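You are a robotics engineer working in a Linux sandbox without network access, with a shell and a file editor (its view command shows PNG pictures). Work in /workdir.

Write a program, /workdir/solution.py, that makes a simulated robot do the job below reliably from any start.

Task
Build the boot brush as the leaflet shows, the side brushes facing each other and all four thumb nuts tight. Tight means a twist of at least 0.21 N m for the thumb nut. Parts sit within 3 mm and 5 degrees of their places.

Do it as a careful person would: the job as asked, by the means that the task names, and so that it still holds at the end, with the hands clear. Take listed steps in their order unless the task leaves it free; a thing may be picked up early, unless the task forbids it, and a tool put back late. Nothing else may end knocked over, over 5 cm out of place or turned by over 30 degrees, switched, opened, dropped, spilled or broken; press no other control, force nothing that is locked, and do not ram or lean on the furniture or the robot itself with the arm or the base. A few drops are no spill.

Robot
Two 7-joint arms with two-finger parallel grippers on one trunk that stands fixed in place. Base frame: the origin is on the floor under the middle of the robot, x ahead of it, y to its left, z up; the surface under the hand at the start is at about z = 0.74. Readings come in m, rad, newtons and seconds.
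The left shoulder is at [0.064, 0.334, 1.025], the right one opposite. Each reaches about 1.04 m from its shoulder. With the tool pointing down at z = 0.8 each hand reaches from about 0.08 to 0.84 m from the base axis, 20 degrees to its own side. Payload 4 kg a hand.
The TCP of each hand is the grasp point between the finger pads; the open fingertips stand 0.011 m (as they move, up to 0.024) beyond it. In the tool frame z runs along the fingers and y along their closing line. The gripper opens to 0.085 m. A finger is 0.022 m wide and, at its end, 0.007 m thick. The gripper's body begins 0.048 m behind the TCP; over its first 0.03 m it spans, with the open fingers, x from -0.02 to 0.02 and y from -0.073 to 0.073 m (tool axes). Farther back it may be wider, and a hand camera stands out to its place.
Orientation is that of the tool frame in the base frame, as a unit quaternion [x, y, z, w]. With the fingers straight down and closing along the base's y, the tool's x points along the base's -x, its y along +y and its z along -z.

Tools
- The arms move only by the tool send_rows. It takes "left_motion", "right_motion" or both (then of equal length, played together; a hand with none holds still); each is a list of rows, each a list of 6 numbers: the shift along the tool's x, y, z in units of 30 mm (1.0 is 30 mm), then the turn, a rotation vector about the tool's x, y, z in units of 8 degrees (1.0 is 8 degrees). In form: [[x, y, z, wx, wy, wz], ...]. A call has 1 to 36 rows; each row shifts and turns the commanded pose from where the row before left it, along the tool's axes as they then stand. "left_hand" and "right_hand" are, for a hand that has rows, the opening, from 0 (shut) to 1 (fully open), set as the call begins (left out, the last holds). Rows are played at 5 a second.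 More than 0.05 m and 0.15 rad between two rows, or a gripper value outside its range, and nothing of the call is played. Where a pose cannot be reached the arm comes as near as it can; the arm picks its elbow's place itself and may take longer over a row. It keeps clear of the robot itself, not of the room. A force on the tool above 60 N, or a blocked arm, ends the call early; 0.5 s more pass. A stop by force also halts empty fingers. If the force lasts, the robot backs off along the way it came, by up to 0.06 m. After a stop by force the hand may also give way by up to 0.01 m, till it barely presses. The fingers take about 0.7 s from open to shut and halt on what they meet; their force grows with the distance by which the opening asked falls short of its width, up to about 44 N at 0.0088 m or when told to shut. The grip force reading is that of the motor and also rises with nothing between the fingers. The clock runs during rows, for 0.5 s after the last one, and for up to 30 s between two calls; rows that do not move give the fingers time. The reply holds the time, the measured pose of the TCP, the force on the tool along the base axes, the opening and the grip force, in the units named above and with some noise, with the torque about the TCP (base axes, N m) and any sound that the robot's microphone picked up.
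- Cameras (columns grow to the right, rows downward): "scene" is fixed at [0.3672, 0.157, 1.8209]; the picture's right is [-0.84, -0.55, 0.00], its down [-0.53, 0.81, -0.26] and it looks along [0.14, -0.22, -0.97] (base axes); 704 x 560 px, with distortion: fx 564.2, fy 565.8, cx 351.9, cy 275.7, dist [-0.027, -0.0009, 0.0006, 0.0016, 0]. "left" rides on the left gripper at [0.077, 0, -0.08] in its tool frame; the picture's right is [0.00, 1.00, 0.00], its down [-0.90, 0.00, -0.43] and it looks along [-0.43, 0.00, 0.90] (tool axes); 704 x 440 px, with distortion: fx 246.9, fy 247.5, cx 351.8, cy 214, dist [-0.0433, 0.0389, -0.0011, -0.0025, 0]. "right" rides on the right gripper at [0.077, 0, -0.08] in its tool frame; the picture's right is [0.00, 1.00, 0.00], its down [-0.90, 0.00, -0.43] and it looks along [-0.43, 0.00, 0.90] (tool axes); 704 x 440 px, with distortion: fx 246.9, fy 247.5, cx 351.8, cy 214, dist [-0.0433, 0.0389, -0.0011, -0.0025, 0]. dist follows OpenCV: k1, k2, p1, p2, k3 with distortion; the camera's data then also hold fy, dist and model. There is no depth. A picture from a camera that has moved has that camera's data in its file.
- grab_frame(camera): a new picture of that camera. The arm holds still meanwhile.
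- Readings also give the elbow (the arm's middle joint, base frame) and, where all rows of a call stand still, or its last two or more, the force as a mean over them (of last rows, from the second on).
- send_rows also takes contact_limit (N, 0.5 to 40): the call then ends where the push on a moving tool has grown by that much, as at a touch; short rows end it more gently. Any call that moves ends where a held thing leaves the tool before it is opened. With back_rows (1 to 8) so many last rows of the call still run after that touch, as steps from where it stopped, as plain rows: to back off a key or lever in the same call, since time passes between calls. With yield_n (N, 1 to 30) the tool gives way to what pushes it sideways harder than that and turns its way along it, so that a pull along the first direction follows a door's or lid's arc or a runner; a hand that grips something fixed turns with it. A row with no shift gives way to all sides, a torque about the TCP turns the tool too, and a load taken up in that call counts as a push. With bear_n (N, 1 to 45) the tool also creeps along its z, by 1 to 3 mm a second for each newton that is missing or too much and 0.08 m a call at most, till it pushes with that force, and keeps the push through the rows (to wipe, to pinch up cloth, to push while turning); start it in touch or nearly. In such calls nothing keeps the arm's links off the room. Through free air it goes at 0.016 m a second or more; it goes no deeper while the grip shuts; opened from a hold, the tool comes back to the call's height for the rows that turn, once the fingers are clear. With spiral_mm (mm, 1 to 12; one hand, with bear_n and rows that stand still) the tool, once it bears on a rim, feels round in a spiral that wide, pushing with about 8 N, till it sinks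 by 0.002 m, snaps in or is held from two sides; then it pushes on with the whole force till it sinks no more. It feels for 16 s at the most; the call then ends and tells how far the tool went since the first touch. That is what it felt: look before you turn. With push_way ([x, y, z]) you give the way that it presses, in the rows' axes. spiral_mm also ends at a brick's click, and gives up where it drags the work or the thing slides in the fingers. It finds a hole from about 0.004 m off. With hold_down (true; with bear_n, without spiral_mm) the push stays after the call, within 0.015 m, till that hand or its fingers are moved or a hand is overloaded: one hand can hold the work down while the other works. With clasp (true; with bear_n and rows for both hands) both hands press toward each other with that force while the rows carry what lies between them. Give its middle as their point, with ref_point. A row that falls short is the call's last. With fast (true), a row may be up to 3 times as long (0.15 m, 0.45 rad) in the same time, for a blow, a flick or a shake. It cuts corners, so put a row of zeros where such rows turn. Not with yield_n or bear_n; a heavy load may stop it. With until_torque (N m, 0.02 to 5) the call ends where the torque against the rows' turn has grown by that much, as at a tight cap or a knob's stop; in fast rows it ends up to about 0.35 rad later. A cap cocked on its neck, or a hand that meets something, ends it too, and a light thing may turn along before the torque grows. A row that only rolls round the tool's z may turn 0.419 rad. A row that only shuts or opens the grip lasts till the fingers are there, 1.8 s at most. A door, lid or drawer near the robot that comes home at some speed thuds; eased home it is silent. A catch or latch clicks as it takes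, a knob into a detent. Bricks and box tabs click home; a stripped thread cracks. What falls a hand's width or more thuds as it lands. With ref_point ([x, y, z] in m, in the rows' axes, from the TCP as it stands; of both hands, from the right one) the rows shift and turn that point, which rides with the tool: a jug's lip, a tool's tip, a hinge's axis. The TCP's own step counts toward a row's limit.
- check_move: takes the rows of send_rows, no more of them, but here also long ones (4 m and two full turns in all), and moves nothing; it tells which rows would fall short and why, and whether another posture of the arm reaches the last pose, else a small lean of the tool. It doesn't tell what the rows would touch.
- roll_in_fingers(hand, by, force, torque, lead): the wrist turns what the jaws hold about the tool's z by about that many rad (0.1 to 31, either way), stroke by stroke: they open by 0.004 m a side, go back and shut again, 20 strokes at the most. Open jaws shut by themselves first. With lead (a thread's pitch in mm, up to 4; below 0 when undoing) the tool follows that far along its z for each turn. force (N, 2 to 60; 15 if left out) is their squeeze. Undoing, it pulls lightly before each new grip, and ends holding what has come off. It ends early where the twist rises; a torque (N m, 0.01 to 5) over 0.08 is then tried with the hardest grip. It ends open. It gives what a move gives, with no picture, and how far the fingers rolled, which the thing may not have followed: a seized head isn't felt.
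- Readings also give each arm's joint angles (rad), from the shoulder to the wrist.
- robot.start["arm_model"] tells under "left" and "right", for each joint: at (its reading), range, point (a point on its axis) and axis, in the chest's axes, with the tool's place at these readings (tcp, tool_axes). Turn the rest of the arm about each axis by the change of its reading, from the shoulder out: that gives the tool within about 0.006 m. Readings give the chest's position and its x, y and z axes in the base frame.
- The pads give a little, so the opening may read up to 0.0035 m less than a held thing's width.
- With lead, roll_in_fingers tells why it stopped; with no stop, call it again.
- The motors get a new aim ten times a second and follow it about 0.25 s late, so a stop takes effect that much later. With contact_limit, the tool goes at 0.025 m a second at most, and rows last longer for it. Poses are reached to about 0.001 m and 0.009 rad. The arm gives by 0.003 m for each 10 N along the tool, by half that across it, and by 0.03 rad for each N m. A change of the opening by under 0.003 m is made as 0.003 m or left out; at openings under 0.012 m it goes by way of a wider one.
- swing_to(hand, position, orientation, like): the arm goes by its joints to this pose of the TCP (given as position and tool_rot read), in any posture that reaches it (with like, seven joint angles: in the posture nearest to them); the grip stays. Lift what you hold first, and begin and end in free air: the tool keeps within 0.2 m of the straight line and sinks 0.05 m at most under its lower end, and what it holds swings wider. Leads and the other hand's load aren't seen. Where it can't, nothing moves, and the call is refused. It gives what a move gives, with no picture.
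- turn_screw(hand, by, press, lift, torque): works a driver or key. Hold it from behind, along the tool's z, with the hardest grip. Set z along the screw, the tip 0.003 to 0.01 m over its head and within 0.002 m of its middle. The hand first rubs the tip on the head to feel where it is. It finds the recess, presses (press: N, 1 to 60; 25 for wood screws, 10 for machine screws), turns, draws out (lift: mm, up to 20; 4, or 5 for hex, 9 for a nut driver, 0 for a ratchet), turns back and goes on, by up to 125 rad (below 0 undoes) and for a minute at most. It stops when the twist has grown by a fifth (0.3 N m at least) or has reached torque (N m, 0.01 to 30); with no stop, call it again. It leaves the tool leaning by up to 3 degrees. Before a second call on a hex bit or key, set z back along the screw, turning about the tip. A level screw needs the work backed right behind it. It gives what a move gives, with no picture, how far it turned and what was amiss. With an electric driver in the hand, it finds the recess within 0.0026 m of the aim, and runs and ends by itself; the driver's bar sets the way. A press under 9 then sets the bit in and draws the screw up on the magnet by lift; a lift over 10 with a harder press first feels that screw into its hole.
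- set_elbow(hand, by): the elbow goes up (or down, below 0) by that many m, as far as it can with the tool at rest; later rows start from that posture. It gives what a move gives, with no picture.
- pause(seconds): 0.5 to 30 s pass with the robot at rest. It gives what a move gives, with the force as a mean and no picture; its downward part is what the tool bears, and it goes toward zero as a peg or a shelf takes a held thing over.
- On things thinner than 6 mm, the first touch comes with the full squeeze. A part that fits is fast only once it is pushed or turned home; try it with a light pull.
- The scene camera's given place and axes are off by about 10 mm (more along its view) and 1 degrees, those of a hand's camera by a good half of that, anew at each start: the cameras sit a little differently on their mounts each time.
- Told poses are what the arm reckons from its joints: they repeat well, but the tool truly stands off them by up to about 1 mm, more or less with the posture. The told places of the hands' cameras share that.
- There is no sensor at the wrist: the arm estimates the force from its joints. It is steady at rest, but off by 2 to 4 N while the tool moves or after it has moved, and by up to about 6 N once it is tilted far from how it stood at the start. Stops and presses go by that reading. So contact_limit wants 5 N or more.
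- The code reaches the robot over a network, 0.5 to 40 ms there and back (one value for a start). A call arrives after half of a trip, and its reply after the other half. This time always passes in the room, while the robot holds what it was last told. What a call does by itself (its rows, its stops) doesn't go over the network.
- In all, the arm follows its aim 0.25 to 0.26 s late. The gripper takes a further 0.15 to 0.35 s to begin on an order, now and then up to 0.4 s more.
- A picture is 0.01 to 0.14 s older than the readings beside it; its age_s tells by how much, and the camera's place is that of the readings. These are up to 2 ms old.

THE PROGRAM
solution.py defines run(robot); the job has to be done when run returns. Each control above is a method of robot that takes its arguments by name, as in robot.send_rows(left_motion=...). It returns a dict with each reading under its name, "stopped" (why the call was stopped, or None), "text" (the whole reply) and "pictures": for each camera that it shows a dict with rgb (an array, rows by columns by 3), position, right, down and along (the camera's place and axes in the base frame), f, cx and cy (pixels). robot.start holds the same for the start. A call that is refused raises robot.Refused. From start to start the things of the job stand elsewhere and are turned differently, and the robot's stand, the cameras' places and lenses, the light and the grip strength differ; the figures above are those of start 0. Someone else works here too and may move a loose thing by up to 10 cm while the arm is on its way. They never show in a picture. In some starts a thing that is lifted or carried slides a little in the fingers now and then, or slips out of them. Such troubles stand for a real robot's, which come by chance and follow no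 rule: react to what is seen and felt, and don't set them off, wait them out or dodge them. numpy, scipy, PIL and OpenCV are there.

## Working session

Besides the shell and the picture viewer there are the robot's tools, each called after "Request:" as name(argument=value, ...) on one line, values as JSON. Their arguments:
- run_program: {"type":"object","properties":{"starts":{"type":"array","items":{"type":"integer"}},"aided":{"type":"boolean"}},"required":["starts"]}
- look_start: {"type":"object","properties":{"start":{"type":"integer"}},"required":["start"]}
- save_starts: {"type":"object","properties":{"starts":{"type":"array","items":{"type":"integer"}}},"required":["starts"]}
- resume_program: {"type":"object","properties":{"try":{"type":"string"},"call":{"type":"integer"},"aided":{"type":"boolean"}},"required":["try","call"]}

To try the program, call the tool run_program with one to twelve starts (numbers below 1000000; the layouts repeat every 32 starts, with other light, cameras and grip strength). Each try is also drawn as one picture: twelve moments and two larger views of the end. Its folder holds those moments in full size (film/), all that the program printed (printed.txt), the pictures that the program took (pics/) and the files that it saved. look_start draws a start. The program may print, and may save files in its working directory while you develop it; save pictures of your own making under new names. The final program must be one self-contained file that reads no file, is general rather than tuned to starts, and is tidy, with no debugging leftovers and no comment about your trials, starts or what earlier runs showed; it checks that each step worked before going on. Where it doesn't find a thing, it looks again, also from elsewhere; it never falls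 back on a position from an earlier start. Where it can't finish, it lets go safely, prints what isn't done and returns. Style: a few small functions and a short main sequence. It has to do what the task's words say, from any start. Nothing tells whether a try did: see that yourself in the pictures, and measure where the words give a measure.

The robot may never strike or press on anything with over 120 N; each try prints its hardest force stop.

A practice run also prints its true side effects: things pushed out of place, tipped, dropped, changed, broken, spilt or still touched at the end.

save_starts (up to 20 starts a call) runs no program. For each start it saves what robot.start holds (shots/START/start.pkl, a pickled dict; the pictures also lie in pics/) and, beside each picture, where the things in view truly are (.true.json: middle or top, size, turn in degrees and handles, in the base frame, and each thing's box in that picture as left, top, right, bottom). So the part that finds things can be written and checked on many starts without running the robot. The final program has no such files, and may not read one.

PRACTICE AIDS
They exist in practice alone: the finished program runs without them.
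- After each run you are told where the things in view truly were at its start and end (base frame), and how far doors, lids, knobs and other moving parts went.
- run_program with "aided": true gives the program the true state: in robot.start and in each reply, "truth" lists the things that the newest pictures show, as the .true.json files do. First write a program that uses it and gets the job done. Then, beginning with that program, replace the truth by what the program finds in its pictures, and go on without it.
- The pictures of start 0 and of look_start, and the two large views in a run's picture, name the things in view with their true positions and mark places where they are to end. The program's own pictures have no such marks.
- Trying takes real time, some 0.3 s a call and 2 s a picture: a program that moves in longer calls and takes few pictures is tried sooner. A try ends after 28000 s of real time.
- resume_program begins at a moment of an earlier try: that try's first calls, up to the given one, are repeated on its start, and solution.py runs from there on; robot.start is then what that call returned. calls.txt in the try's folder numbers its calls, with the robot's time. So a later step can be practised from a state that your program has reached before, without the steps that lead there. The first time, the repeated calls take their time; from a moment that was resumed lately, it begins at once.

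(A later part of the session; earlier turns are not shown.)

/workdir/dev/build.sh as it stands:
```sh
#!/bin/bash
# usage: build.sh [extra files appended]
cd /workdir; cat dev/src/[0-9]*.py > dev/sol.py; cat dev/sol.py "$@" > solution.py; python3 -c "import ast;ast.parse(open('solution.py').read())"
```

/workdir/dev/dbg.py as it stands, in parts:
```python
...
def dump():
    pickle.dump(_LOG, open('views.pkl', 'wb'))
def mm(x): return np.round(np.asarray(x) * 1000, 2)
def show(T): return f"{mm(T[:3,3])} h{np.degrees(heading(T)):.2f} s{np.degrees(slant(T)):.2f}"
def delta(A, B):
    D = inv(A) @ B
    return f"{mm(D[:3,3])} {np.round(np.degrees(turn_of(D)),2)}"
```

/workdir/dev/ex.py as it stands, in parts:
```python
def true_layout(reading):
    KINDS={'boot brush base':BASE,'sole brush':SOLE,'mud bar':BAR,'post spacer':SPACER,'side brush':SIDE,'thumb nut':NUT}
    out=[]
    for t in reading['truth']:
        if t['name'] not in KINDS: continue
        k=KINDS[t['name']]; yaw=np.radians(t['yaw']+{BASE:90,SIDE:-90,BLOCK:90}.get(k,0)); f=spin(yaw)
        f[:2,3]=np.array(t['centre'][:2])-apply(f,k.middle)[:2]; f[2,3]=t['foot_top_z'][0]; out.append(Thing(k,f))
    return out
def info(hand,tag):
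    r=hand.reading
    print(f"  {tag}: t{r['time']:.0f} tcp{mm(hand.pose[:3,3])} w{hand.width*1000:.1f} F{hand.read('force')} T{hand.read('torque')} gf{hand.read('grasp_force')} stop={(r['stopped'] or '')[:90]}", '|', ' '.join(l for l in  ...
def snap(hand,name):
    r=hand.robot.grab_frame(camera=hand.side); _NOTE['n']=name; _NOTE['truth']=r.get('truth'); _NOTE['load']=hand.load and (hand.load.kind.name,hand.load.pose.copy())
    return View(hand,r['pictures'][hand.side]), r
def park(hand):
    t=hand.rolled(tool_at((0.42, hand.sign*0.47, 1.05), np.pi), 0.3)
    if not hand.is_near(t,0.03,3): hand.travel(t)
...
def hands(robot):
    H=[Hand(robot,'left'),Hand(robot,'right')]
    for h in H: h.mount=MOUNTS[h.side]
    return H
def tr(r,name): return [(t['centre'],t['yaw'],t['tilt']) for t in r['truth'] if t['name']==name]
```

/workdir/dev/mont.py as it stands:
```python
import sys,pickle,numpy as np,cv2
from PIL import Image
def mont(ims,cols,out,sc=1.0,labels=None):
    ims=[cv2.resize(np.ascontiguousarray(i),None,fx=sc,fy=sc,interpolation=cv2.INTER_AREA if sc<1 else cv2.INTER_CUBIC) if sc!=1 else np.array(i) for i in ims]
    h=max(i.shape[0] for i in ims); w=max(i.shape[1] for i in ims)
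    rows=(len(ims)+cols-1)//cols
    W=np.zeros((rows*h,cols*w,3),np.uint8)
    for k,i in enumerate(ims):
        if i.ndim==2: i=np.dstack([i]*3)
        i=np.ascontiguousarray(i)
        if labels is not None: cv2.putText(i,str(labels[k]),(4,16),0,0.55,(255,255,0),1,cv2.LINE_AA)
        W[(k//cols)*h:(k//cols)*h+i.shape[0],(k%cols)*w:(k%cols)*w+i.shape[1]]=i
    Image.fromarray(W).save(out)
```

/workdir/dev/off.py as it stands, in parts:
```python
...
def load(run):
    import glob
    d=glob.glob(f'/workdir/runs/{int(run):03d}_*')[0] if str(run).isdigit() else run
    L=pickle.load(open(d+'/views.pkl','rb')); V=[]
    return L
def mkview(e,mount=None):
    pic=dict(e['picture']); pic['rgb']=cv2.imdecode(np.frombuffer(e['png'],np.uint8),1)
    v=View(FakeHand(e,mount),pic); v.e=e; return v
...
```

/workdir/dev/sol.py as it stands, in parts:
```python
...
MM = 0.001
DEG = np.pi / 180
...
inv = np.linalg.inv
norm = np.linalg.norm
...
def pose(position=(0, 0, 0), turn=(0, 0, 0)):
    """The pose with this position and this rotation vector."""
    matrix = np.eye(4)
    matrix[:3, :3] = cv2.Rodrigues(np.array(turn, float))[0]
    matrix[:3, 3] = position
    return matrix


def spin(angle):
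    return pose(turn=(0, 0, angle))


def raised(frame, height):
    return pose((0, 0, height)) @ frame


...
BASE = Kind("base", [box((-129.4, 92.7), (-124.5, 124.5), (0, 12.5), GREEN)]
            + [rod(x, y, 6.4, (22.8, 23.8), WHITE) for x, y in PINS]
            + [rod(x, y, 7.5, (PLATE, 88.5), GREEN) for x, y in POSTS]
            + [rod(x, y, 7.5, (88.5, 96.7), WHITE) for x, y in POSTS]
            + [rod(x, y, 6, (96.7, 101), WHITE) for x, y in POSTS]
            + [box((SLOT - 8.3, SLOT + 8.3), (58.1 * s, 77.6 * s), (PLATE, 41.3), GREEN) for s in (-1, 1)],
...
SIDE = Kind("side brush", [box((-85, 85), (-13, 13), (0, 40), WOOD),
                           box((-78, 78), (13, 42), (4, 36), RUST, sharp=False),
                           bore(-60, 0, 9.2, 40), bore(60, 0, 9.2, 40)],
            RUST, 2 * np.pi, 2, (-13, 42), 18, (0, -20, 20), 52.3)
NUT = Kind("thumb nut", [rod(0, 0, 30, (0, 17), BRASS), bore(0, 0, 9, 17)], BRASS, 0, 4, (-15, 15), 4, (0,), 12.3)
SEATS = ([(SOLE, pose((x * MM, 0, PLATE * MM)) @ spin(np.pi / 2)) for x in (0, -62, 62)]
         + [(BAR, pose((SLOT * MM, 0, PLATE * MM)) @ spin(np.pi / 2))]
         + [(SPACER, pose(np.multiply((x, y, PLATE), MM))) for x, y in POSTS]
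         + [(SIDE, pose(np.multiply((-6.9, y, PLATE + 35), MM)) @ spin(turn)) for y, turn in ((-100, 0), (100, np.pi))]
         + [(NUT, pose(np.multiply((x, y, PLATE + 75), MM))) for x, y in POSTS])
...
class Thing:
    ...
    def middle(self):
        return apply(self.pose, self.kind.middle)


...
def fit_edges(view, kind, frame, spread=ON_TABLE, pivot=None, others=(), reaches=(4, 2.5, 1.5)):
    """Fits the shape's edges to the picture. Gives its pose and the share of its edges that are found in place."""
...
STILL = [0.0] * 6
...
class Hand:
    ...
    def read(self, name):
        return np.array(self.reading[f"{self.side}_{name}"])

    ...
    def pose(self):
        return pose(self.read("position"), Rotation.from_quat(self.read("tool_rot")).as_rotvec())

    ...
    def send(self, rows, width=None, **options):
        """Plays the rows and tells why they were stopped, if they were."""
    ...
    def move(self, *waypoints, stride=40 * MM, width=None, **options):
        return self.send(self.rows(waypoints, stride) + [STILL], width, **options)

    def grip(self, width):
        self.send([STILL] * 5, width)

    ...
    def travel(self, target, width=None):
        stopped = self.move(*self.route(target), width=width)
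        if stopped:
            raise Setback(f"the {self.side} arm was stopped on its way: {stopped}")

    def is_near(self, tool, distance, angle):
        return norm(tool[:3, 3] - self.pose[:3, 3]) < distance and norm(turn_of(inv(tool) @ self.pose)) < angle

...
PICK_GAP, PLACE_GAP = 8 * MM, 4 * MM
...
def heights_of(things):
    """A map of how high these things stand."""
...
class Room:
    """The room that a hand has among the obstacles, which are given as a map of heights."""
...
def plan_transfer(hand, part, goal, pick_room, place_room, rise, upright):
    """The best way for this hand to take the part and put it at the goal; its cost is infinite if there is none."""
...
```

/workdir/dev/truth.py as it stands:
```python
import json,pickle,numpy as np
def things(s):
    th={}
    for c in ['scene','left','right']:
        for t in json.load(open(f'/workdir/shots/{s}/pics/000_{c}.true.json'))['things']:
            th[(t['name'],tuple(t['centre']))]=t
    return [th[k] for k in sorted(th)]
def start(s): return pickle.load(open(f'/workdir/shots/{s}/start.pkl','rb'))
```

Request:
resume_program(try="012_start0", call=115, aided=true)

```text
start 0: the program ran to its end; ended at 245 s after 14 calls; force stops 0; side effects: none; picture: runs/013_start0/film.png
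truly, at the start (base frame, m): boot brush base middle [0.501, -0.104, 0.79], turned -89.0 degrees; sole brush middle [0.426, 0.264, 0.759], turned -88.0 degrees; sole brush middle [0.708, 0.025, 0.759], turned -165.0 degrees; sole brush middle [0.64, 0.133, 0.759], turned -108.0 degrees; mud bar middle [0.741, 0.193, 0.771], turned -111.0 degrees; side brush middle [0.496, 0.093, 0.76], turned -90.0 degrees; side brush middle [0.662, -0.306, 0.76], turned -89.0 degrees; post spacer middle [0.544, -0.424, 0.757], turned 162.0 degrees; post spacer middle [0.435, -0.346, 0.757], turned -158.0 degrees; post spacer middle [0.489, -0.369, 0.757], turned 11.0 degrees; post spacer middle [0.618, -0.495, 0.757], turned 11.0 degrees; thumb nut middle [0.646, -0.438, 0.748], turned 176.0 degrees; thumb nut middle [0.787, -0.433, 0.748], turned -120.0 degrees; thumb nut middle [0.701, -0.514, 0.748], turned -31.0 degrees; thumb nut middle [0.419, -0.438, 0.748], turned 122.0 degrees
truly, at the end (base frame, m): boot brush base middle [0.501, -0.104, 0.79], turned -89.0 degrees; sole brush middle [0.519, -0.104, 0.773], turned -88.0 degrees; sole brush middle [0.582, -0.102, 0.773], turned 91.0 degrees; sole brush middle [0.458, -0.105, 0.773], turned -89.0 degrees; mud bar middle [0.405, -0.1, 0.791], turned -88.0 degrees; side brush middle [0.497, 0.09, 0.76], turned -91.0 degrees; side brush middle [0.662, -0.306, 0.76], turned -89.0 degrees; post spacer middle [0.454, -0.205, 0.771], turned -80.0 degrees; post spacer middle [0.571, -0.003, 0.771], turned -163.0 degrees; post spacer middle [0.451, -0.005, 0.771], turned 110.0 degrees; post spacer middle [0.574, -0.203, 0.771], turned 45.0 degrees; thumb nut middle [0.646, -0.438, 0.748], turned 176.0 degrees; thumb nut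 middle [0.787, -0.433, 0.748], turned -120.0 degrees; thumb nut middle [0.701, -0.514, 0.748], turned -31.0 degrees; thumb nut middle [0.419, -0.438, 0.748], turned 122.0 degrees; bar block middle [0.739, 0.194, 0.753], turned -20.0 degrees
  up: t236 tcp[497.3  92.3 798.4] w55.1 F[-2.2  1.  -1.7] T[-0.31 -0.28 -0.11] gf43.1 stop= | 
[([0.497, 0.092, 0.78], -90.0, 0), ([0.662, -0.306, 0.76], -89.0, 0)]
  up: t238 tcp[497.2  92.2 817.8] w55.1 F[-0.7  0.1 -0.6] T[-0.01 -0.16 -0.01] gf43.8 stop= | 
[([0.497, 0.092, 0.8], -90.0, 0), ([0.662, -0.306, 0.76], -89.0, 0)]
  up: t239 tcp[497.2  92.4 838.7] w55.1 F[-1.6  0.  -1.5] T[-0.22 -0.4   0.  ] gf43.0 stop= | 
[([0.497, 0.092, 0.82], -90.0, 0), ([0.662, -0.306, 0.76], -89.0, 0)]
  up: t240 tcp[496.2  92.8 858.4] w55.1 F[-0.4 -0.7 -0.8] T[ 0.05 -0.06 -0.08] gf43.4 stop= | 
[([0.496, 0.092, 0.84], -90.0, 0), ([0.662, -0.306, 0.76], -89.0, 0)]
  up: t242 tcp[497.1  92.6 879. ] w55.1 F[-1.3 -0.2 -1.3] T[-0.03  0.   -0.11] gf42.7 stop= | 
[([0.497, 0.092, 0.86], -90.0, 0), ([0.662, -0.306, 0.76], -89.0, 0)]
  up: t243 tcp[496.6  92.6 898.7] w7.6 F[-1.2 -0.1 -0.1] T[ 0.11 -0.08  0.15] gf1.8 stop=stopped in row 3 (right hand): the held thing left the tool; the commanded pose is now the | heard: thud
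[([0.497, 0.09, 0.76], -91.0, 6), ([0.662, -0.306, 0.76], -89.0, 0)]
  up: t244 tcp[496.3  93.  918.6] w0.0 F[-0.4  1.4 -1.1] T[-0.19 -0.17 -0.04] gf34.8 stop= | 
[([0.497, 0.09, 0.76], -91.0, 6), ([0.662, -0.306, 0.76], -89.0, 0)]
```

```bash
cd /workdir; cat >> dev/ex.py <<'E'
def all_truth(robot):
    seen={}
    for c in ('scene','left','right'):
        for t in robot.grab_frame(camera=c)['truth']: seen[(t['name'],tuple(t['centre']))]=t
    return true_layout({'truth':list(seen.values())})
def bring(H,th,base,kind,seat,part,hs,upright=False):
    goal=base.pose@seat
    def plans(hands): 
        room=Room(heights_of([t for t in th if t is not part]))
        return min((plan_transfer(h,part,goal,room,room,(kind.entry+10)*MM,upright) for h in hands),key=lambda p:p.cost)
    p=plans(hs); h=p.hand
    print(kind.name,h.side,p.cost,show(part.pose)); park(H[1-H.index(h)])
    for k in range(4):
        h.travel(raised(p.start@p.grip,0.06),kind.width+2*PICK_GAP) if not h.is_near(raised(p.start@p.grip,0.06),.01,.1) else None
        v,r=snap(h,'pre'); now=min((t for t in true_layout(r) if t.kind is kind),key=lambda t:norm(t.middle-part.middle))
        moved=norm(now.middle-part.middle)>.004; part.pose=now.pose
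        others=[t for t in th if t is not part]
        part.pose,q=fit_edges(v,kind,part.pose,others=others); print('  pre',delta(now.pose,part.pose),q,moved)
        p=plans([h])
        if not moved: break
    pick=p.start@p.grip
    h.move(raised(pick,.045),pick,contact_limit=10); info(h,'down')
    h.grip(0); info(h,'shut')
    h.load=Thing(kind,inv(h.pose)@p.start); h.load.pose[1,3]=inv(p.grip)[1,3]; th.remove(part)
    h.travel(raised(p.goal@p.grip,(kind.entry+10)*MM)); info(h,'hover')
    v,r=snap(h,'hover')
    f,q=fit_edges(v,kind,h.pose@h.load.pose,np.array([3*MM,.5*MM,1*MM,.3*DEG,1*DEG,.5*DEG]),h.pose)
    print('  inhand',delta(h.load.pose,inv(h.pose)@f),q)
    h.load.pose=inv(h.pose)@f
    b,q=fit_edges(v,BASE,base.pose,np.array([1*MM,1*MM,.7*MM,.1*DEG,.1*DEG,.3*DEG]),pose(f[:3,3]),others=[t for t in th if t is not base]+[Thing(kind,f)],reaches=(2.5,1.5)); print('  base',delta(base.pose,b),q)
    goal=b@inv(base.pose)@p.goal
    target=goal@inv(h.load.pose)
    h.move(raised(target,(kind.entry+5)*MM)); print('  err',delta(raised(target,(kind.entry+5)*MM),h.pose))
    h.move(raised(target,-1*MM),stride=4*MM,contact_limit=8 if kind is NUT else 25); info(h,'seat'); print('  err',mm(h.pose[:3,3]-target[:3,3]))
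    th.append(Thing(kind,goal))
    return h
E
cat > dev/e4.py <<'E'
def run(robot):
    try:
        H=hands(robot); L,R=H; R.grip(.07); park(R)
        th=all_truth(robot); base=[t for t in th if t.kind is BASE][0]; base.pose=pose((.5202,-.1033,.74))@spin(1.06*DEG)
        part=min((t for t in th if t.kind is SIDE),key=lambda t:t.middle[1])
        h=bring(H,th,base,*SEATS[8],part,[R]); h.grip(.063); h.load=None
        part=min((t for t in th if t.kind is NUT),key=lambda t:t.middle[0])
        h=bring(H,th,base,*SEATS[10],part,[R],True)
        v,r=snap(h,'x'); print(tr(r,'thumb nut'),tr(r,'side brush'))
    except Exception: _tb.print_exc()
    finally: dump()
E
dev/build.sh dev/dbg.py dev/ex.py dev/e4.py; tail -2 runs/013_start0/calls.txt
```

```text
128 244.5 s send_rows
129 244.5 s grab_frame
```

Request:
resume_program(try="012_start0", call=116, aided=true)

```text
start 0: the program ran to its end; ended at 286 s after 25 calls; force stops 0; side effects: bb nut3 on the floor; bb side1 is still touched; picture: runs/014_start0/film.png
truly, at the start (base frame, m): boot brush base middle [0.501, -0.104, 0.79], turned -89.0 degrees; sole brush middle [0.426, 0.264, 0.759], turned -88.0 degrees; sole brush middle [0.708, 0.025, 0.759], turned -165.0 degrees; sole brush middle [0.64, 0.133, 0.759], turned -108.0 degrees; mud bar middle [0.741, 0.193, 0.771], turned -111.0 degrees; side brush middle [0.496, 0.093, 0.76], turned -90.0 degrees; side brush middle [0.662, -0.306, 0.76], turned -89.0 degrees; post spacer middle [0.544, -0.424, 0.757], turned 162.0 degrees; post spacer middle [0.435, -0.346, 0.757], turned -158.0 degrees; post spacer middle [0.489, -0.369, 0.757], turned 11.0 degrees; post spacer middle [0.618, -0.495, 0.757], turned 11.0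 degrees; thumb nut middle [0.646, -0.438, 0.748], turned 176.0 degrees; thumb nut middle [0.787, -0.433, 0.748], turned -120.0 degrees; thumb nut middle [0.701, -0.514, 0.748], turned -31.0 degrees; thumb nut middle [0.419, -0.438, 0.748], turned 122.0 degrees
truly, at the end (base frame, m): boot brush base middle [0.482, -0.498, 0.79], turned 119.0 degrees; sole brush middle [0.466, -0.507, 0.773], turned 120.0 degrees; sole brush middle [0.412, -0.538, 0.773], turned -60.0 degrees; sole brush middle [0.519, -0.477, 0.773], turned 119.0 degrees; mud bar middle [0.568, -0.455, 0.791], turned 120.0 degrees; side brush middle [0.429, -0.429, 0.809], turned -61.0 degrees; side brush middle [0.453, -0.205, 0.902], turned -62.0 degrees; post spacer middle [0.475, -0.387, 0.771], turned 129.0 degrees; post spacer middle [0.468, -0.62, 0.771], turned 46.0 degrees; post spacer middle [0.573, -0.562, 0.771], turned -41.0 degrees; post spacer middle [0.37, -0.446, 0.771], turned -107.0 degrees; thumb nut middle [0.625, -0.58, 0.748], turned 119.0 degrees; thumb nut middle [0.787, -0.433, 0.748], turned -120.0 degrees; thumb nut middle [0.701, -0.514, 0.748], turned -31.0 degrees; thumb nut middle [-2.166, -0.195, 0.015], turned 168.0 degrees
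side brush right 0.7830585399454909 [ 661.75 -291.5   740.  ] h-179.00 s0.00
  pre [-0.45 -0.06  0.  ] [0.   0.   0.58] 0.9701492537313433 False
  down: t253 tcp[ 662.6 -306.3  778.5] w69.9 F[-1.2  0.4  0.3] T[-0.2  -0.13 -0.07] gf0.0 stop= | 
  shut: t255 tcp[ 662.6 -306.3  778.7] w54.7 F[-1.4  0.8 -0.4] T[-0.18 -0.17 -0.04] gf43.1 stop= | 
  hover: t262 tcp[ 515.4 -188.   889.8] w54.7 F[-0.6 -1.5  0.1] T[ 0.18 -0.1   0.06] gf43.3 stop= | 
  inhand [ 0.18 -0.02 -0.16] [-0.   -0.07  0.16] 0.9647058823529412
  base [-0.37  0.12  0.  ] [-0.03 -0.04  0.06] 0.8326996197718631
  err [-0.06  0.23  0.51] [-0.27  0.31  0.07]
  seat: t265 tcp[ 514.4 -187.8  866.2] w54.7 F[-1.5 -0.8 -0.7] T[-0.06 -0.48  0.03] gf42.8 stop=stopped in row 10 (right hand): the force on the tool changed by as much as was asked; the | 
  err [-0.05  0.93 38.59]
thumb nut right 0.00010078728722843027 [ 419. -438.  740.] h122.00 s0.00
  pre [0. 0. 0.] [ 0.  0. -0.] 0.0 True
  pre [-0.54 -0.73  0.  ] [0.   0.   0.01] 0.18571428571428572 False
  down: t278 tcp[ 615.4 -595.4  813.4] w54.7 F[ 0.  -1.7 -2.5] T[-0.12 -0.16  0.05] gf42.3 stop=stopped in row 1 (right hand): the force on the tool changed by as much as was asked; the  | 
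  shut: t279 tcp[ 615.  -595.7  813.6] w54.7 F[ 1.2 -3.4 -1.7] T[-0.02 -0.07  0.11] gf42.3 stop= | 
  hover: t283 tcp[ 456.9 -200.9  880.4] w54.7 F[-0.4  1.2 -0.4] T[-0.29 -0.1   0.09] gf42.3 stop= | 
  inhand [0.97 0.12 0.74] [ 0.03 -0.33  0.02] 0.38571428571428573
  base [ 0.14 -0.09 -0.03] [0.   0.   0.01] 0.10655737704918032
  err [-0.22  1.05 -0.32] [ 0.13 -0.01 -0.11]
  seat: t286 tcp[ 446.4 -209.   899.9] w54.7 F[-1.5 -0.2 -0.5] T[-0.08 -0.23  0.04] gf42.5 stop= | 
  err [ 0.21  0.67 -1.68]
[([0.625, -0.58, 0.748], 119.0, 0), ([0.787, -0.433, 0.748], -120.0, 0), ([0.701, -0.514, 0.748], -31.0, 0), ([-2.166, -0.195, 0.015], 168.0, 90)] [([0.429, -0.429, 0.809], -61.0, 2), ([0.453, -0.205, 0.902], -62.0, 2)]
```

```bash
cd /workdir; tail -26 runs/014_start0/calls.txt | head -18 | tr '\n' ';'
cat >> dev/ex.py <<'E'
def spiral(h,n=12,mm_=3,rows=5):
    h.send([STILL]*rows,bear_n=n,spiral_mm=mm_,push_way=[float(x) for x in -h.pose[2,:3]]); info(h,'spiral')
E
cat > dev/e4.py <<'E'
def run(robot):
    try:
        H=hands(robot); L,R=H; info(R,'start')
        spiral(R); spiral(R)
        v,r=snap(R,'x'); print(tr(r,'side brush'),tr(r,'boot brush base'))
        R.grip(.063); R.move(raised(R.pose,.06)); park(R)
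        th=all_truth(robot); base=[t for t in th if t.kind is BASE][0]; print(show(base.pose)); base.pose=pose((.5202,-.1033,.74))@spin(1.06*DEG)
        part=min((t for t in th if t.kind is NUT),key=lambda t:t.middle[0])
        h=bring(H,th,base,*SEATS[10],part,[R],True)
        v,r=snap(h,'x'); print(tr(r,'thumb nut'),tr(r,'side brush'))
    except Exception: _tb.print_exc()
    finally: dump()
E
dev/build.sh dev/dbg.py dev/ex.py dev/e4.py
```

```text
116 241.7 s send_rows;117 243.6 s send_rows;118 246.7 s send_rows;119 246.7 s grab_frame;120 246.7 s grab_frame;121 246.8 s grab_frame;122 250.1 s send_rows;123 250.1 s grab_frame;124 253.4 s send_rows;125 255.3 s send_rows;126 261.7 s send_rows;127 261.7 s grab_frame;128 262.8 s send_rows;129 265.3 s send_rows;130 267.0 s send_rows;131 273.2 s send_rows;132 273.2 s grab_frame;133 276.1 s send_rows;
```

Request:
resume_program(try="014_start0", call=129, aided=true)

```text
start 0: the program ran to its end; ended at 329 s after 19 calls; force stops 0; side effects: bb nut3 is still touched; picture: runs/015_start0/film.png
truly, at the start (base frame, m): boot brush base middle [0.501, -0.104, 0.79], turned -89.0 degrees; sole brush middle [0.426, 0.264, 0.759], turned -88.0 degrees; sole brush middle [0.708, 0.025, 0.759], turned -165.0 degrees; sole brush middle [0.64, 0.133, 0.759], turned -108.0 degrees; mud bar middle [0.741, 0.193, 0.771], turned -111.0 degrees; side brush middle [0.496, 0.093, 0.76], turned -90.0 degrees; side brush middle [0.662, -0.306, 0.76], turned -89.0 degrees; post spacer middle [0.544, -0.424, 0.757], turned 162.0 degrees; post spacer middle [0.435, -0.346, 0.757], turned -158.0 degrees; post spacer middle [0.489, -0.369, 0.757], turned 11.0 degrees; post spacer middle [0.618,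 -0.495, 0.757], turned 11.0 degrees; thumb nut middle [0.646, -0.438, 0.748], turned 176.0 degrees; thumb nut middle [0.787, -0.433, 0.748], turned -120.0 degrees; thumb nut middle [0.701, -0.514, 0.748], turned -31.0 degrees; thumb nut middle [0.419, -0.438, 0.748], turned 122.0 degrees
truly, at the end (base frame, m): boot brush base middle [0.501, -0.104, 0.79], turned -89.0 degrees; sole brush middle [0.519, -0.104, 0.773], turned -88.0 degrees; sole brush middle [0.582, -0.102, 0.773], turned 91.0 degrees; sole brush middle [0.458, -0.105, 0.773], turned -89.0 degrees; mud bar middle [0.405, -0.1, 0.791], turned -88.0 degrees; side brush middle [0.515, -0.189, 0.809], turned 91.0 degrees; side brush middle [0.515, -0.189, 0.849], turned 90.0 degrees; post spacer middle [0.454, -0.205, 0.771], turned -80.0 degrees; post spacer middle [0.571, -0.003, 0.771], turned -163.0 degrees; post spacer middle [0.451, -0.005, 0.771], turned 110.0 degrees; post spacer middle [0.574, -0.203, 0.772], turned 45.0 degrees; thumb nut middle [0.646, -0.438, 0.748], turned 176.0 degrees; thumb nut middle [0.787, -0.433, 0.748], turned -120.0 degrees; thumb nut middle [0.701, -0.514, 0.748], turned -31.0 degrees; thumb nut middle [0.464, -0.259, 0.873], turned -13.0 degrees
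  start: t265 tcp[ 514.3 -187.9  866.3] w54.7 F[-1.5 -0.8 -0.7] T[-0.06 -0.48  0.03] gf43.3 stop=stopped in row 10 (right hand): the force on the tool changed by as much as was asked; the | 
  spiral: t282 tcp[ 515.  -188.7  865.8] w55.1 F[4.5 0.6 8.3] T[0.07 0.14 0.45] gf43.0 stop= | the right tool went since the first touch: [-0.0006, 0.0, -0.0005]
  spiral: t299 tcp[ 515.7 -188.7  865.2] w55.1 F[0.8 3.1 1.8] T[-0.03 -0.25  1.15] gf43.4 stop= | the right tool went since the first touch: [0.0009, -0.0001, -0.0005]
[([0.515, -0.189, 0.809], 91.0, 1), ([0.515, -0.189, 0.849], 90.0, 1)] [([0.501, -0.104, 0.79], -89.0, 0)]
[ 519.35 -103.68  740.  ] h1.00 s0.00
thumb nut right inf [ 419. -438.  740.] h122.00 s0.00
  pre [-0.64 -0.8   0.  ] [  0.     0.   -17.04] 0.8823529411764706 False
  down: t317 tcp[ 420.2 -452.5  766.7] w46.4 F[-1.5  1.1  1.8] T[-0.21 -0.3  -0.26] gf0.1 stop= | 
  shut: t319 tcp[ 420.1 -452.5  766.8] w30.0 F[-1.3  1.1  1.9] T[-0.23 -0.29 -0.25] gf43.7 stop= | 
  hover: t328 tcp[ 451.7 -278.1  890. ] w30.0 F[-2.3 -0.9 -0.1] T[-0.1  -0.14 -0.06] gf43.3 stop= | right hand out of reach, approached as far as the arm can: row 2 (row 2: joint 4 at its end (1 is at the shoulder); short by 0.005 m and 0.122 rad)
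  inhand [ 0.22 -0.08 -2.17] [-0.08  0.23  0.02] 0.6349206349206349
  base [ 0.85  0.65 -0.05] [ 0.   -0.02  0.02] 0.507177033492823
  err [18.19 70.5  -0.3 ] [ -2.12 -25.01  88.09]
  seat: t329 tcp[ 454.3 -271.6  889.1] w30.0 F[-1.2 -1.   1.6] T[-0.12  0.    0.  ] gf43.6 stop= | right hand out of reach, approached as far as the arm can: row 2 (row 2: joint 4 at its end (1 is at the shoulder); short by 0.005 m and 0.087 rad)
  err [ 13.01 -67.31  31.57]
[([0.646, -0.438, 0.748], 176.0, 0), ([0.787, -0.433, 0.748], -120.0, 0), ([0.701, -0.514, 0.748], -31.0, 0), ([0.464, -0.259, 0.873], -13.0, 69)] [([0.515, -0.189, 0.809], 91.0, 1), ([0.515, -0.189, 0.849], 90.0, 1)]
```

```bash
cd /workdir; cat > dev/e4.py <<'E'
def run(robot):
    try:
        H=hands(robot); L,R=H
        th=all_truth(robot); base=[t for t in th if t.kind is BASE][0]; base.pose=pose((.5202,-.1033,.74))@spin(1.06*DEG)
        part=min((t for t in th if t.kind is SIDE),key=lambda t:t.middle[2]); print([show(t.pose) for t in th if t.kind is SIDE])
        h=bring(H,th,base,*SEATS[9],part,[R]); h.grip(.063); h.load=None; h.move(raised(h.pose,.06))
        part=min((t for t in th if t.kind is NUT),key=lambda t:t.middle[0])
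        h=bring(H,th,base,*SEATS[10],part,[R],True)
        v,r=snap(h,'x'); print(tr(r,'thumb nut'),tr(r,'side brush'))
        for k in range(6):
            h.reading=robot.roll_in_fingers(hand='right',by=12.5,force=15,torque=0.3,lead=1.25); info(h,'roll'); print({k:v for k,v in h.reading.items() if not k.startswith(('left','right','chest','text','truth','pictures'))})
            v,r=snap(h,'x'); print(tr(r,'thumb nut'))
            if k>=1: break
    except Exception: _tb.print_exc()
    finally: dump()
E
dev/build.sh dev/dbg.py dev/ex.py dev/e4.py
```

```text
(no output)
```

Request:
resume_program(try="014_start0", call=118, aided=true)

```text
start 0: the program ran to its end; ended at 391 s after 26 calls; force stops 0; side effects: none; picture: runs/016_start0/film.png
truly, at the start (base frame, m): boot brush base middle [0.501, -0.104, 0.79], turned -89.0 degrees; sole brush middle [0.426, 0.264, 0.759], turned -88.0 degrees; sole brush middle [0.708, 0.025, 0.759], turned -165.0 degrees; sole brush middle [0.64, 0.133, 0.759], turned -108.0 degrees; mud bar middle [0.741, 0.193, 0.771], turned -111.0 degrees; side brush middle [0.496, 0.093, 0.76], turned -90.0 degrees; side brush middle [0.662, -0.306, 0.76], turned -89.0 degrees; post spacer middle [0.544, -0.424, 0.757], turned 162.0 degrees; post spacer middle [0.435, -0.346, 0.757], turned -158.0 degrees; post spacer middle [0.489, -0.369, 0.757], turned 11.0 degrees; post spacer middle [0.618, -0.495, 0.757], turned 11.0 degrees; thumb nut middle [0.646, -0.438, 0.748], turned 176.0 degrees; thumb nut middle [0.787, -0.433, 0.748], turned -120.0 degrees; thumb nut middle [0.701, -0.514, 0.748], turned -31.0 degrees; thumb nut middle [0.419, -0.438, 0.748], turned 122.0 degrees
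truly, at the end (base frame, m): boot brush base middle [0.501, -0.104, 0.79], turned -89.0 degrees; sole brush middle [0.519, -0.104, 0.773], turned -88.0 degrees; sole brush middle [0.582, -0.102, 0.773], turned 91.0 degrees; sole brush middle [0.458, -0.105, 0.773], turned -89.0 degrees; mud bar middle [0.405, -0.1, 0.791], turned -88.0 degrees; side brush middle [0.514, -0.189, 0.809], turned 91.0 degrees; side brush middle [0.511, -0.018, 0.809], turned -89.0 degrees; post spacer middle [0.454, -0.205, 0.772], turned -80.0 degrees; post spacer middle [0.571, -0.003, 0.772], turned -163.0 degrees; post spacer middle [0.451, -0.004, 0.772], turned 110.0 degrees; post spacer middle [0.574, -0.203, 0.772], turned 45.0 degrees; thumb nut middle [0.646, -0.438, 0.748], turned 176.0 degrees; thumb nut middle [0.787, -0.433, 0.748], turned -120.0 degrees; thumb nut middle [0.701, -0.514, 0.748], turned -31.0 degrees; thumb nut middle [0.454, -0.205, 0.84], turned 143.0 degrees
0.05  0.  ] [0.   0.   0.57] 0.9402985074626866 False
  down: t254 tcp[ 663.  -306.1  778.7] w69.9 F[-1.   0.2  0.3] T[-0.17 -0.08 -0.09] gf0.1 stop= | 
  shut: t256 tcp[ 663.  -306.1  778.9] w54.7 F[-1.5 -0.1  0.1] T[-0.15 -0.17 -0.07] gf43.3 stop= | 
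  hover: t259 tcp[510.2 -18.4 890.2] w54.7 F[-0.7 -0.1 -1.7] T[-0.07  0.01 -0.01] gf43.6 stop= | 
  inhand [ 0.3   0.07 -0.39] [ 0.09 -0.11  0.05] 0.9518072289156626
  base [0.27 0.19 0.26] [-0.02 -0.03  0.06] 0.8034188034188035
  err [ 0.98  0.62 -0.4 ] [-0.07 -0.37  0.43]
  seat: t262 tcp[513.2 -18.  879.1] w54.7 F[-1.  -0.6  0.3] T[ 0.11 -0.06  0.06] gf43.9 stop=stopped in row 7 (right hand): the force on the tool changed by as much as was asked; the  | 
  err [ 0.89 -0.2  50.9 ]
thumb nut right 0.00010078728722843027 [ 419. -438.  740.] h122.00 s0.00
  pre [-1.26 -1.48  0.  ] [  0.     0.   -11.58] 0.7101449275362319 False
  down: t273 tcp[ 420.2 -438.2  768.4] w46.0 F[-0.2 -0.3  0.1] T[ 0.16  0.02 -0.13] gf0.1 stop= | 
  shut: t275 tcp[ 420.1 -438.2  768.5] w30.0 F[-0.2 -0.2  0.1] T[ 0.17  0.01 -0.12] gf44.7 stop= | 
  hover: t278 tcp[ 455.7 -203.8  879.3] w30.0 F[-0.2 -0.4 -1. ] T[ 0.03 -0.09 -0.06] gf43.7 stop= | 
  inhand [-1.2   0.51 -1.55] [ 0.03 -1.02 -0.01] 0.5074626865671642
  base [ 0.12  0.11 -0.04] [-0.01 -0.01  0.06] 0.8939393939393939
  err [-0.12 -0.19  0.31] [-0.12  0.01  0.13]
  seat: t281 tcp[ 455.6 -204.1  865.1] w29.6 F[-2.1  1.8  2.4] T[ 0.01  0.07 -0.16] gf43.2 stop=stopped in row 5 (right hand): the force on the tool changed by as much as was asked; the  | 
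  err [-0.81  0.3   6.4 ]
[([0.646, -0.438, 0.748], 176.0, 0), ([0.787, -0.433, 0.748], -120.0, 0), ([0.701, -0.514, 0.748], -31.0, 0), ([0.454, -0.205, 0.845], 145.0, 0)] [([0.514, -0.189, 0.809], 91.0, 2), ([0.511, -0.018, 0.809], -89.0, 1)]
  roll: t331 tcp[ 456.  -203.7  864.3] w44.5 F[0.  0.1 0. ] T[-0.18 -0.11 -0.02] gf0.1 stop= | fingers rolled: 12.497 strokes: 5
{'stopped': None, 'time': 330.9, 'fingers rolled': 12.497, 'strokes': 5}
[([0.646, -0.438, 0.748], 176.0, 0), ([0.787, -0.433, 0.748], -120.0, 0), ([0.701, -0.514, 0.748], -31.0, 0), ([0.454, -0.205, 0.842], 139.0, 0)]
  roll: t391 tcp[ 456.1 -204.   863.2] w44.5 F[-0.7 -0.2 -0.9] T[-0.05 -0.13  0.  ] gf0.1 stop= | fingers rolled: 12.497 strokes: 5
{'stopped': None, 'time': 390.6, 'fingers rolled': 12.497, 'strokes': 5}
[([0.646, -0.438, 0.748], 176.0, 0), ([0.787, -0.433, 0.748], -120.0, 0), ([0.701, -0.514, 0.748], -31.0, 0), ([0.454, -0.205, 0.84], 143.0, 0)]
```

```bash
cd /workdir; tail -28 runs/016_start0/calls.txt | tr '\n' ';'; cat > dev/e4.py <<'E'
def run(robot):
    try:
        H=hands(robot); L,h=H; t=_time.time()
        for k in range(2):
            h.reading=robot.roll_in_fingers(hand='right',by=31,force=15,torque=0.3,lead=1.25); info(h,'roll'); print({k:v for k,v in h.reading.items() if not k.startswith(('left','right','chest','text','truth','pictures'))}, _time.time()-t)
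            v,r=snap(h,'x'); print(tr(r,'thumb nut')[-1:],tr(r,'side brush'),tr(r,'boot brush base'))
        print(h.reading['text'])
        h.grip(0); info(h,'shut')
        for k in range(2):
            h.send([[0,0,0,0,0,.1]]*30+[STILL]*3,until_torque=.3); info(h,'twist'); print(h.read('joint angles'))
    except Exception: _tb.print_exc()
    finally: dump()
E
dev/build.sh dev/dbg.py dev/ex.py dev/e4.py
```

```text
117 243.6 s send_rows;118 246.7 s send_rows;119 246.7 s grab_frame;120 246.7 s grab_frame;121 246.8 s grab_frame;122 250.1 s send_rows;123 250.1 s grab_frame;124 253.5 s send_rows;125 255.6 s send_rows;126 259.1 s send_rows;127 259.1 s grab_frame;128 260.2 s send_rows;129 262.1 s send_rows;130 264.1 s send_rows;131 265.2 s send_rows;132 269.6 s send_rows;133 269.6 s grab_frame;134 272.9 s send_rows;135 275.0 s send_rows;136 277.9 s send_rows;137 277.9 s grab_frame;138 279.1 s send_rows;139 280.6 s send_rows;140 280.6 s grab_frame;141 330.9 s roll_in_fingers;142 330.9 s grab_frame;143 390.6 s roll_in_fingers;144 390.6 s grab_frame;
```

Request:
resume_program(try="016_start0", call=143, aided=true)

```text
start 0: the program ran to its end; ended at 475 s after 7 calls; force stops 0; side effects: bb nut3 is still touched; picture: runs/017_start0/film.png
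truly, at the start (base frame, m): boot brush base middle [0.501, -0.104, 0.79], turned -89.0 degrees; sole brush middle [0.426, 0.264, 0.759], turned -88.0 degrees; sole brush middle [0.708, 0.025, 0.759], turned -165.0 degrees; sole brush middle [0.64, 0.133, 0.759], turned -108.0 degrees; mud bar middle [0.741, 0.193, 0.771], turned -111.0 degrees; side brush middle [0.496, 0.093, 0.76], turned -90.0 degrees; side brush middle [0.662, -0.306, 0.76], turned -89.0 degrees; post spacer middle [0.544, -0.424, 0.757], turned 162.0 degrees; post spacer middle [0.435, -0.346, 0.757], turned -158.0 degrees; post spacer middle [0.489, -0.369, 0.757], turned 11.0 degrees; post spacer middle [0.618, -0.495, 0.757], turned 11.0 degrees; thumb nut middle [0.646, -0.438, 0.748], turned 176.0 degrees; thumb nut middle [0.787, -0.433, 0.748], turned -120.0 degrees; thumb nut middle [0.701, -0.514, 0.748], turned -31.0 degrees; thumb nut middle [0.419, -0.438, 0.748], turned 122.0 degrees
truly, at the end (base frame, m): boot brush base middle [0.501, -0.104, 0.79], turned -89.0 degrees; sole brush middle [0.519, -0.103, 0.773], turned -89.0 degrees; sole brush middle [0.582, -0.102, 0.773], turned 91.0 degrees; sole brush middle [0.457, -0.104, 0.773], turned -89.0 degrees; mud bar middle [0.405, -0.1, 0.791], turned -88.0 degrees; side brush middle [0.505, -0.166, 0.807], turned 91.0 degrees; side brush middle [0.511, -0.018, 0.809], turned -89.0 degrees; post spacer middle [0.454, -0.205, 0.771], turned -80.0 degrees; post spacer middle [0.571, -0.003, 0.772], turned -163.0 degrees; post spacer middle [0.451, -0.005, 0.772], turned 111.0 degrees; post spacer middle [0.574, -0.203, 0.771], turned 45.0 degrees; thumb nut middle [0.646, -0.438, 0.748], turned 176.0 degrees; thumb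 nut middle [0.787, -0.433, 0.748], turned -120.0 degrees; thumb nut middle [0.701, -0.514, 0.748], turned -31.0 degrees; thumb nut middle [0.454, -0.205, 0.837], turned 148.0 degrees
  roll: t458 tcp[ 455.5 -203.7  854.4] w44.1 F[-1.2 -0.9 -0.3] T[ 0.1  -0.11 -0.17] gf0.0 stop=the twist at the wrist rose to the torque asked for | fingers rolled: 12.479 strokes: 6
{'stopped': 'the twist at the wrist rose to the torque asked for', 'time': 458.4, 'fingers rolled': 12.479, 'strokes': 6} 152.14239716529846
[([0.454, -0.205, 0.837], 148.0, 0)] [([0.505, -0.166, 0.807], 91.0, 33), ([0.511, -0.018, 0.809], -89.0, 2)] [([0.501, -0.104, 0.79], -89.0, 0)]
  roll: t470 tcp[ 455.3 -203.9  854.5] w44.1 F[-0.6 -0.2  0.1] T[-0.06 -0.07 -0.23] gf0.1 stop=the twist at the wrist rose to the torque asked for | fingers rolled: 0.0 strokes: 2
{'stopped': 'the twist at the wrist rose to the torque asked for', 'time': 470.5, 'fingers rolled': 0.0, 'strokes': 2} 178.5705623626709
[([0.454, -0.205, 0.837], 148.0, 0)] [([0.505, -0.166, 0.807], 91.0, 33), ([0.511, -0.018, 0.809], -89.0, 2)] [([0.501, -0.104, 0.79], -89.0, 0)]
time: 470.5
left_position: [0.4181, 0.47, 1.0492]
left_tool_rot: [0.999, 0.038, 0.001, 0.001]
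left_force: [0.2, 1.6, -1.4]
left_mean force: [0.23, 1.68, -1.39]
left_torque: [-0.29, -0.15, -0.1]
left_width: 0.0122
left_grasp_force: 0.1
left_joint angles: [0.335, 0.241, 0.906, 1.656, -0.195, 1.337, 0.524]
left_elbow: [0.1619, 0.303, 1.432]
right_position: [0.4553, -0.2039, 0.8545]
right_tool_rot: [0.766, -0.643, -0.007, -0.001]
right_force: [-0.6, -0.2, 0.1]
right_mean force: [-0.71, -0.21, 0.01]
right_torque: [-0.06, -0.07, -0.23]
right_width: 0.0441
right_grasp_force: 0.1
right_joint angles: [0.62, 0.525, 0.459, 1.902, -0.333, 0.796, -1.374]
right_elbow: [0.237, -0.211, 1.388]
chest position: [0.0001, -0.0001, 1.0248]
chest axes: [[1.0, 0.0, 0.0], [0.0, 1.0, 0.0], [0.0, 0.0, 1.0]]
fingers rolled: 0.0
strokes: 2
stopped: the twist at the wrist rose to the torque asked for
  shut: t473 tcp[ 455.4 -203.9  854.7] w29.3 F[-0.7 -0.3  0.2] T[-0.06 -0.08 -0.22] gf43.8 stop= | 
  twist: t474 tcp[ 455.3 -203.8  854.6] w29.3 F[-0.5  0.8  0.2] T[-0.16 -0.11 -0.21] gf43.3 stop=stopped in row 3 (right hand): the torque grew by the amount asked; the commanded pose is  | 
[ 0.621  0.524  0.459  1.904 -0.335  0.792 -1.375]
  twist: t475 tcp[ 455.3 -203.8  854.6] w29.3 F[-0.6  0.6  0.1] T[-0.12 -0.13 -0.12] gf43.2 stop=stopped in row 3 (right hand): the torque grew by the amount asked; the commanded pose is  | 
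[ 0.621  0.522  0.459  1.906 -0.335  0.791 -1.377]
```

```bash
cd /workdir/dev; ls ../runs/017_start0/film; python3 - <<'E'
from off import *
ims=[mkview(load(16)[-1]).rgb.astype(np.uint8),mkview(load(17)[0]).rgb.astype(np.uint8)]
import glob
fs=sorted(glob.glob('/workdir/runs/017_start0/film/*'))
for f in (fs[1],fs[4],fs[6],fs[8],fs[9],fs[11]): ims.append(cv2.resize(cv2.imread(f)[140:360,230:582,::-1],None,fx=2,fy=2,interpolation=cv2.INTER_CUBIC))
mont(ims,2,'/workdir/pics/a.png',.85)
E
```

```text
00_233s.png
01_247s.png
02_247s.png
03_260s.png
04_275s.png
05_275s.png
06_331s.png
07_331s.png
08_391s.png
09_458s.png
10_458s.png
11_475s.png
```

View /workdir/pics/a.png

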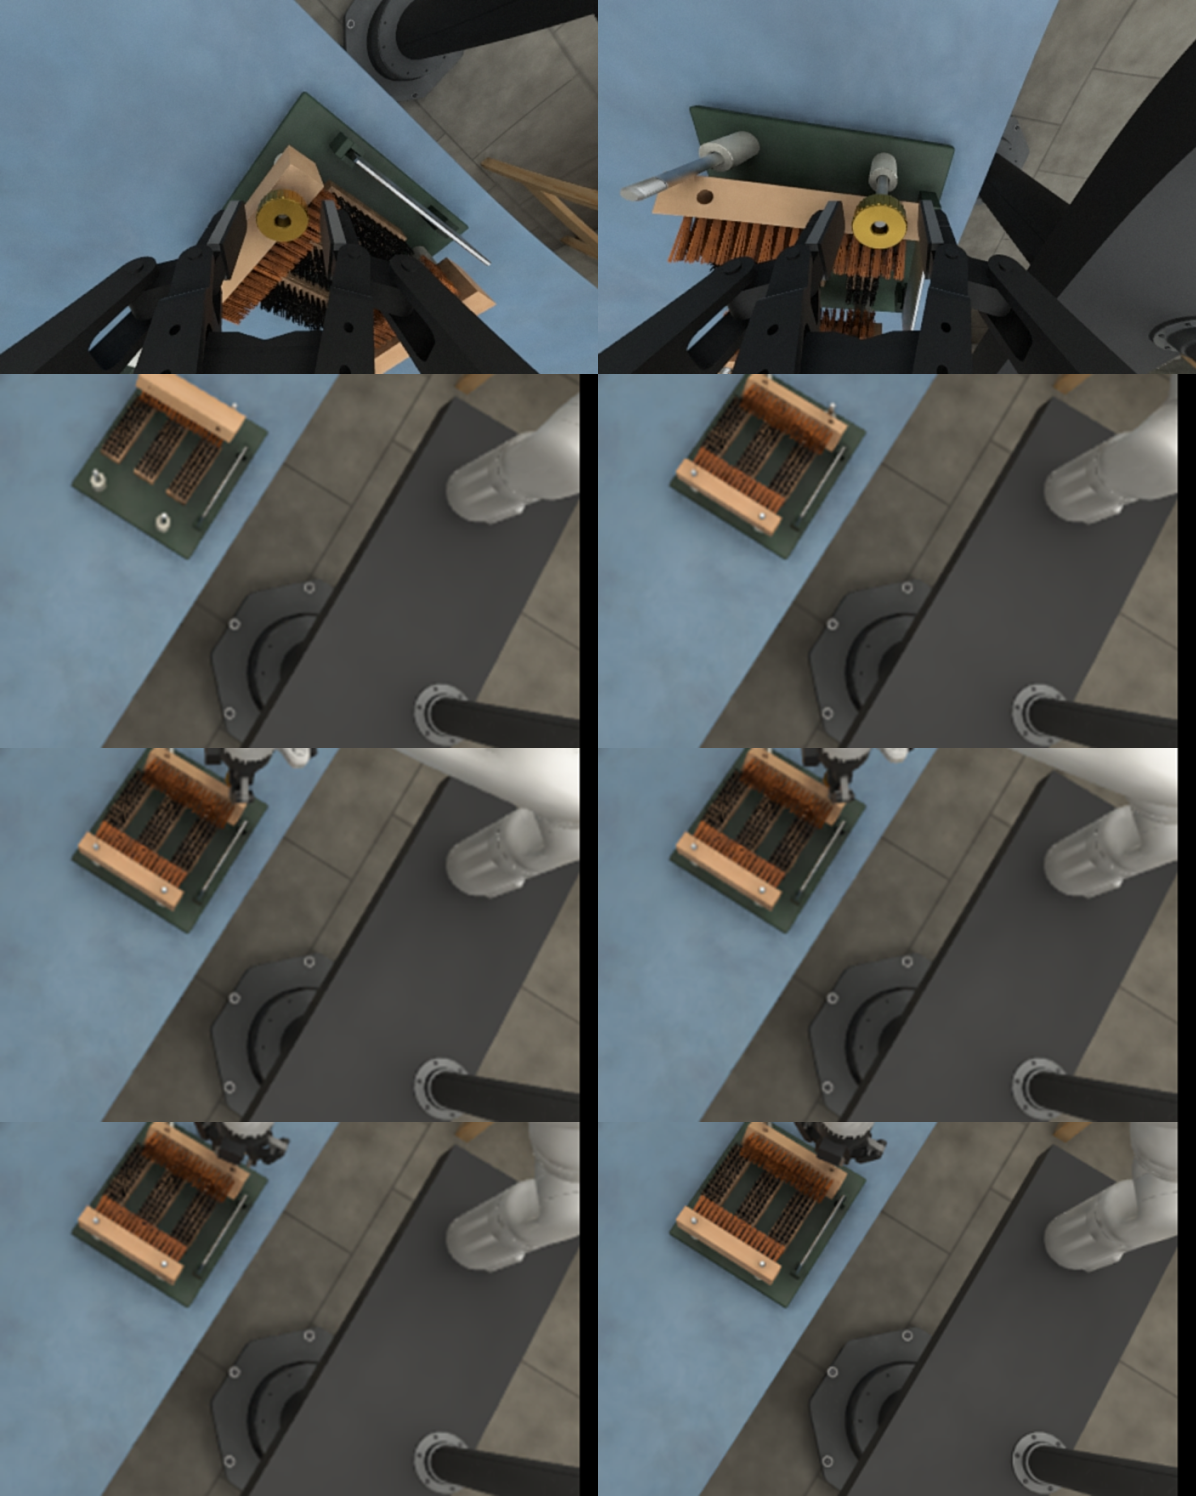

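```bash
cd /workdir; cat > dev/e4.py <<'E'
def nut(h):
    v,r=snap(h,'x'); print('     ',[t for t in tr(r,'thumb nut') if t[0][2]>.8],tr(r,'boot brush base'), 'real',round(_time.time()-T0))
def run(robot):
    global T0; T0=_time.time()
    try:
        H=hands(robot); L,h=H; info(h,'start'); nut(h); home=h.pose
        print(h.read('joint angles'))
        def roll(angle,width,lead=0,wait=3,**k):
            n=int(np.ceil(abs(angle)/0.41)); 
            h.send([STILL]*wait+[[0,0,lead*angle/(2*np.pi)/n/30,0,0,angle/n/(8*DEG)]]*n,width,**k); info(h,f'roll {angle:.2f}'); print('     ',h.read('joint angles'),h.read('elbow'),h.reading['text'].count('allow') and [l for l in h.reading['text'].split('\n') if 'allow' in l])
        roll(-(2.7+h.read('joint angles')[6]) if 0 else -2.0,.040)
        for k in range(6):
            roll(5.2,.028,1.25,until_torque=.2); nut(h)
            if h.reading['stopped']: break
            roll(-5.2,.040)
        for tq in (.25,.35,.5,.8,1.2,2):
            h.reading=robot.roll_in_fingers(hand='right',by=3,force=15,torque=tq); info(h,f'tight {tq}'); nut(h)
    except Exception: _tb.print_exc()
    finally: dump()
E
dev/build.sh dev/dbg.py dev/ex.py dev/e4.py
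```

```text
(no output)
```

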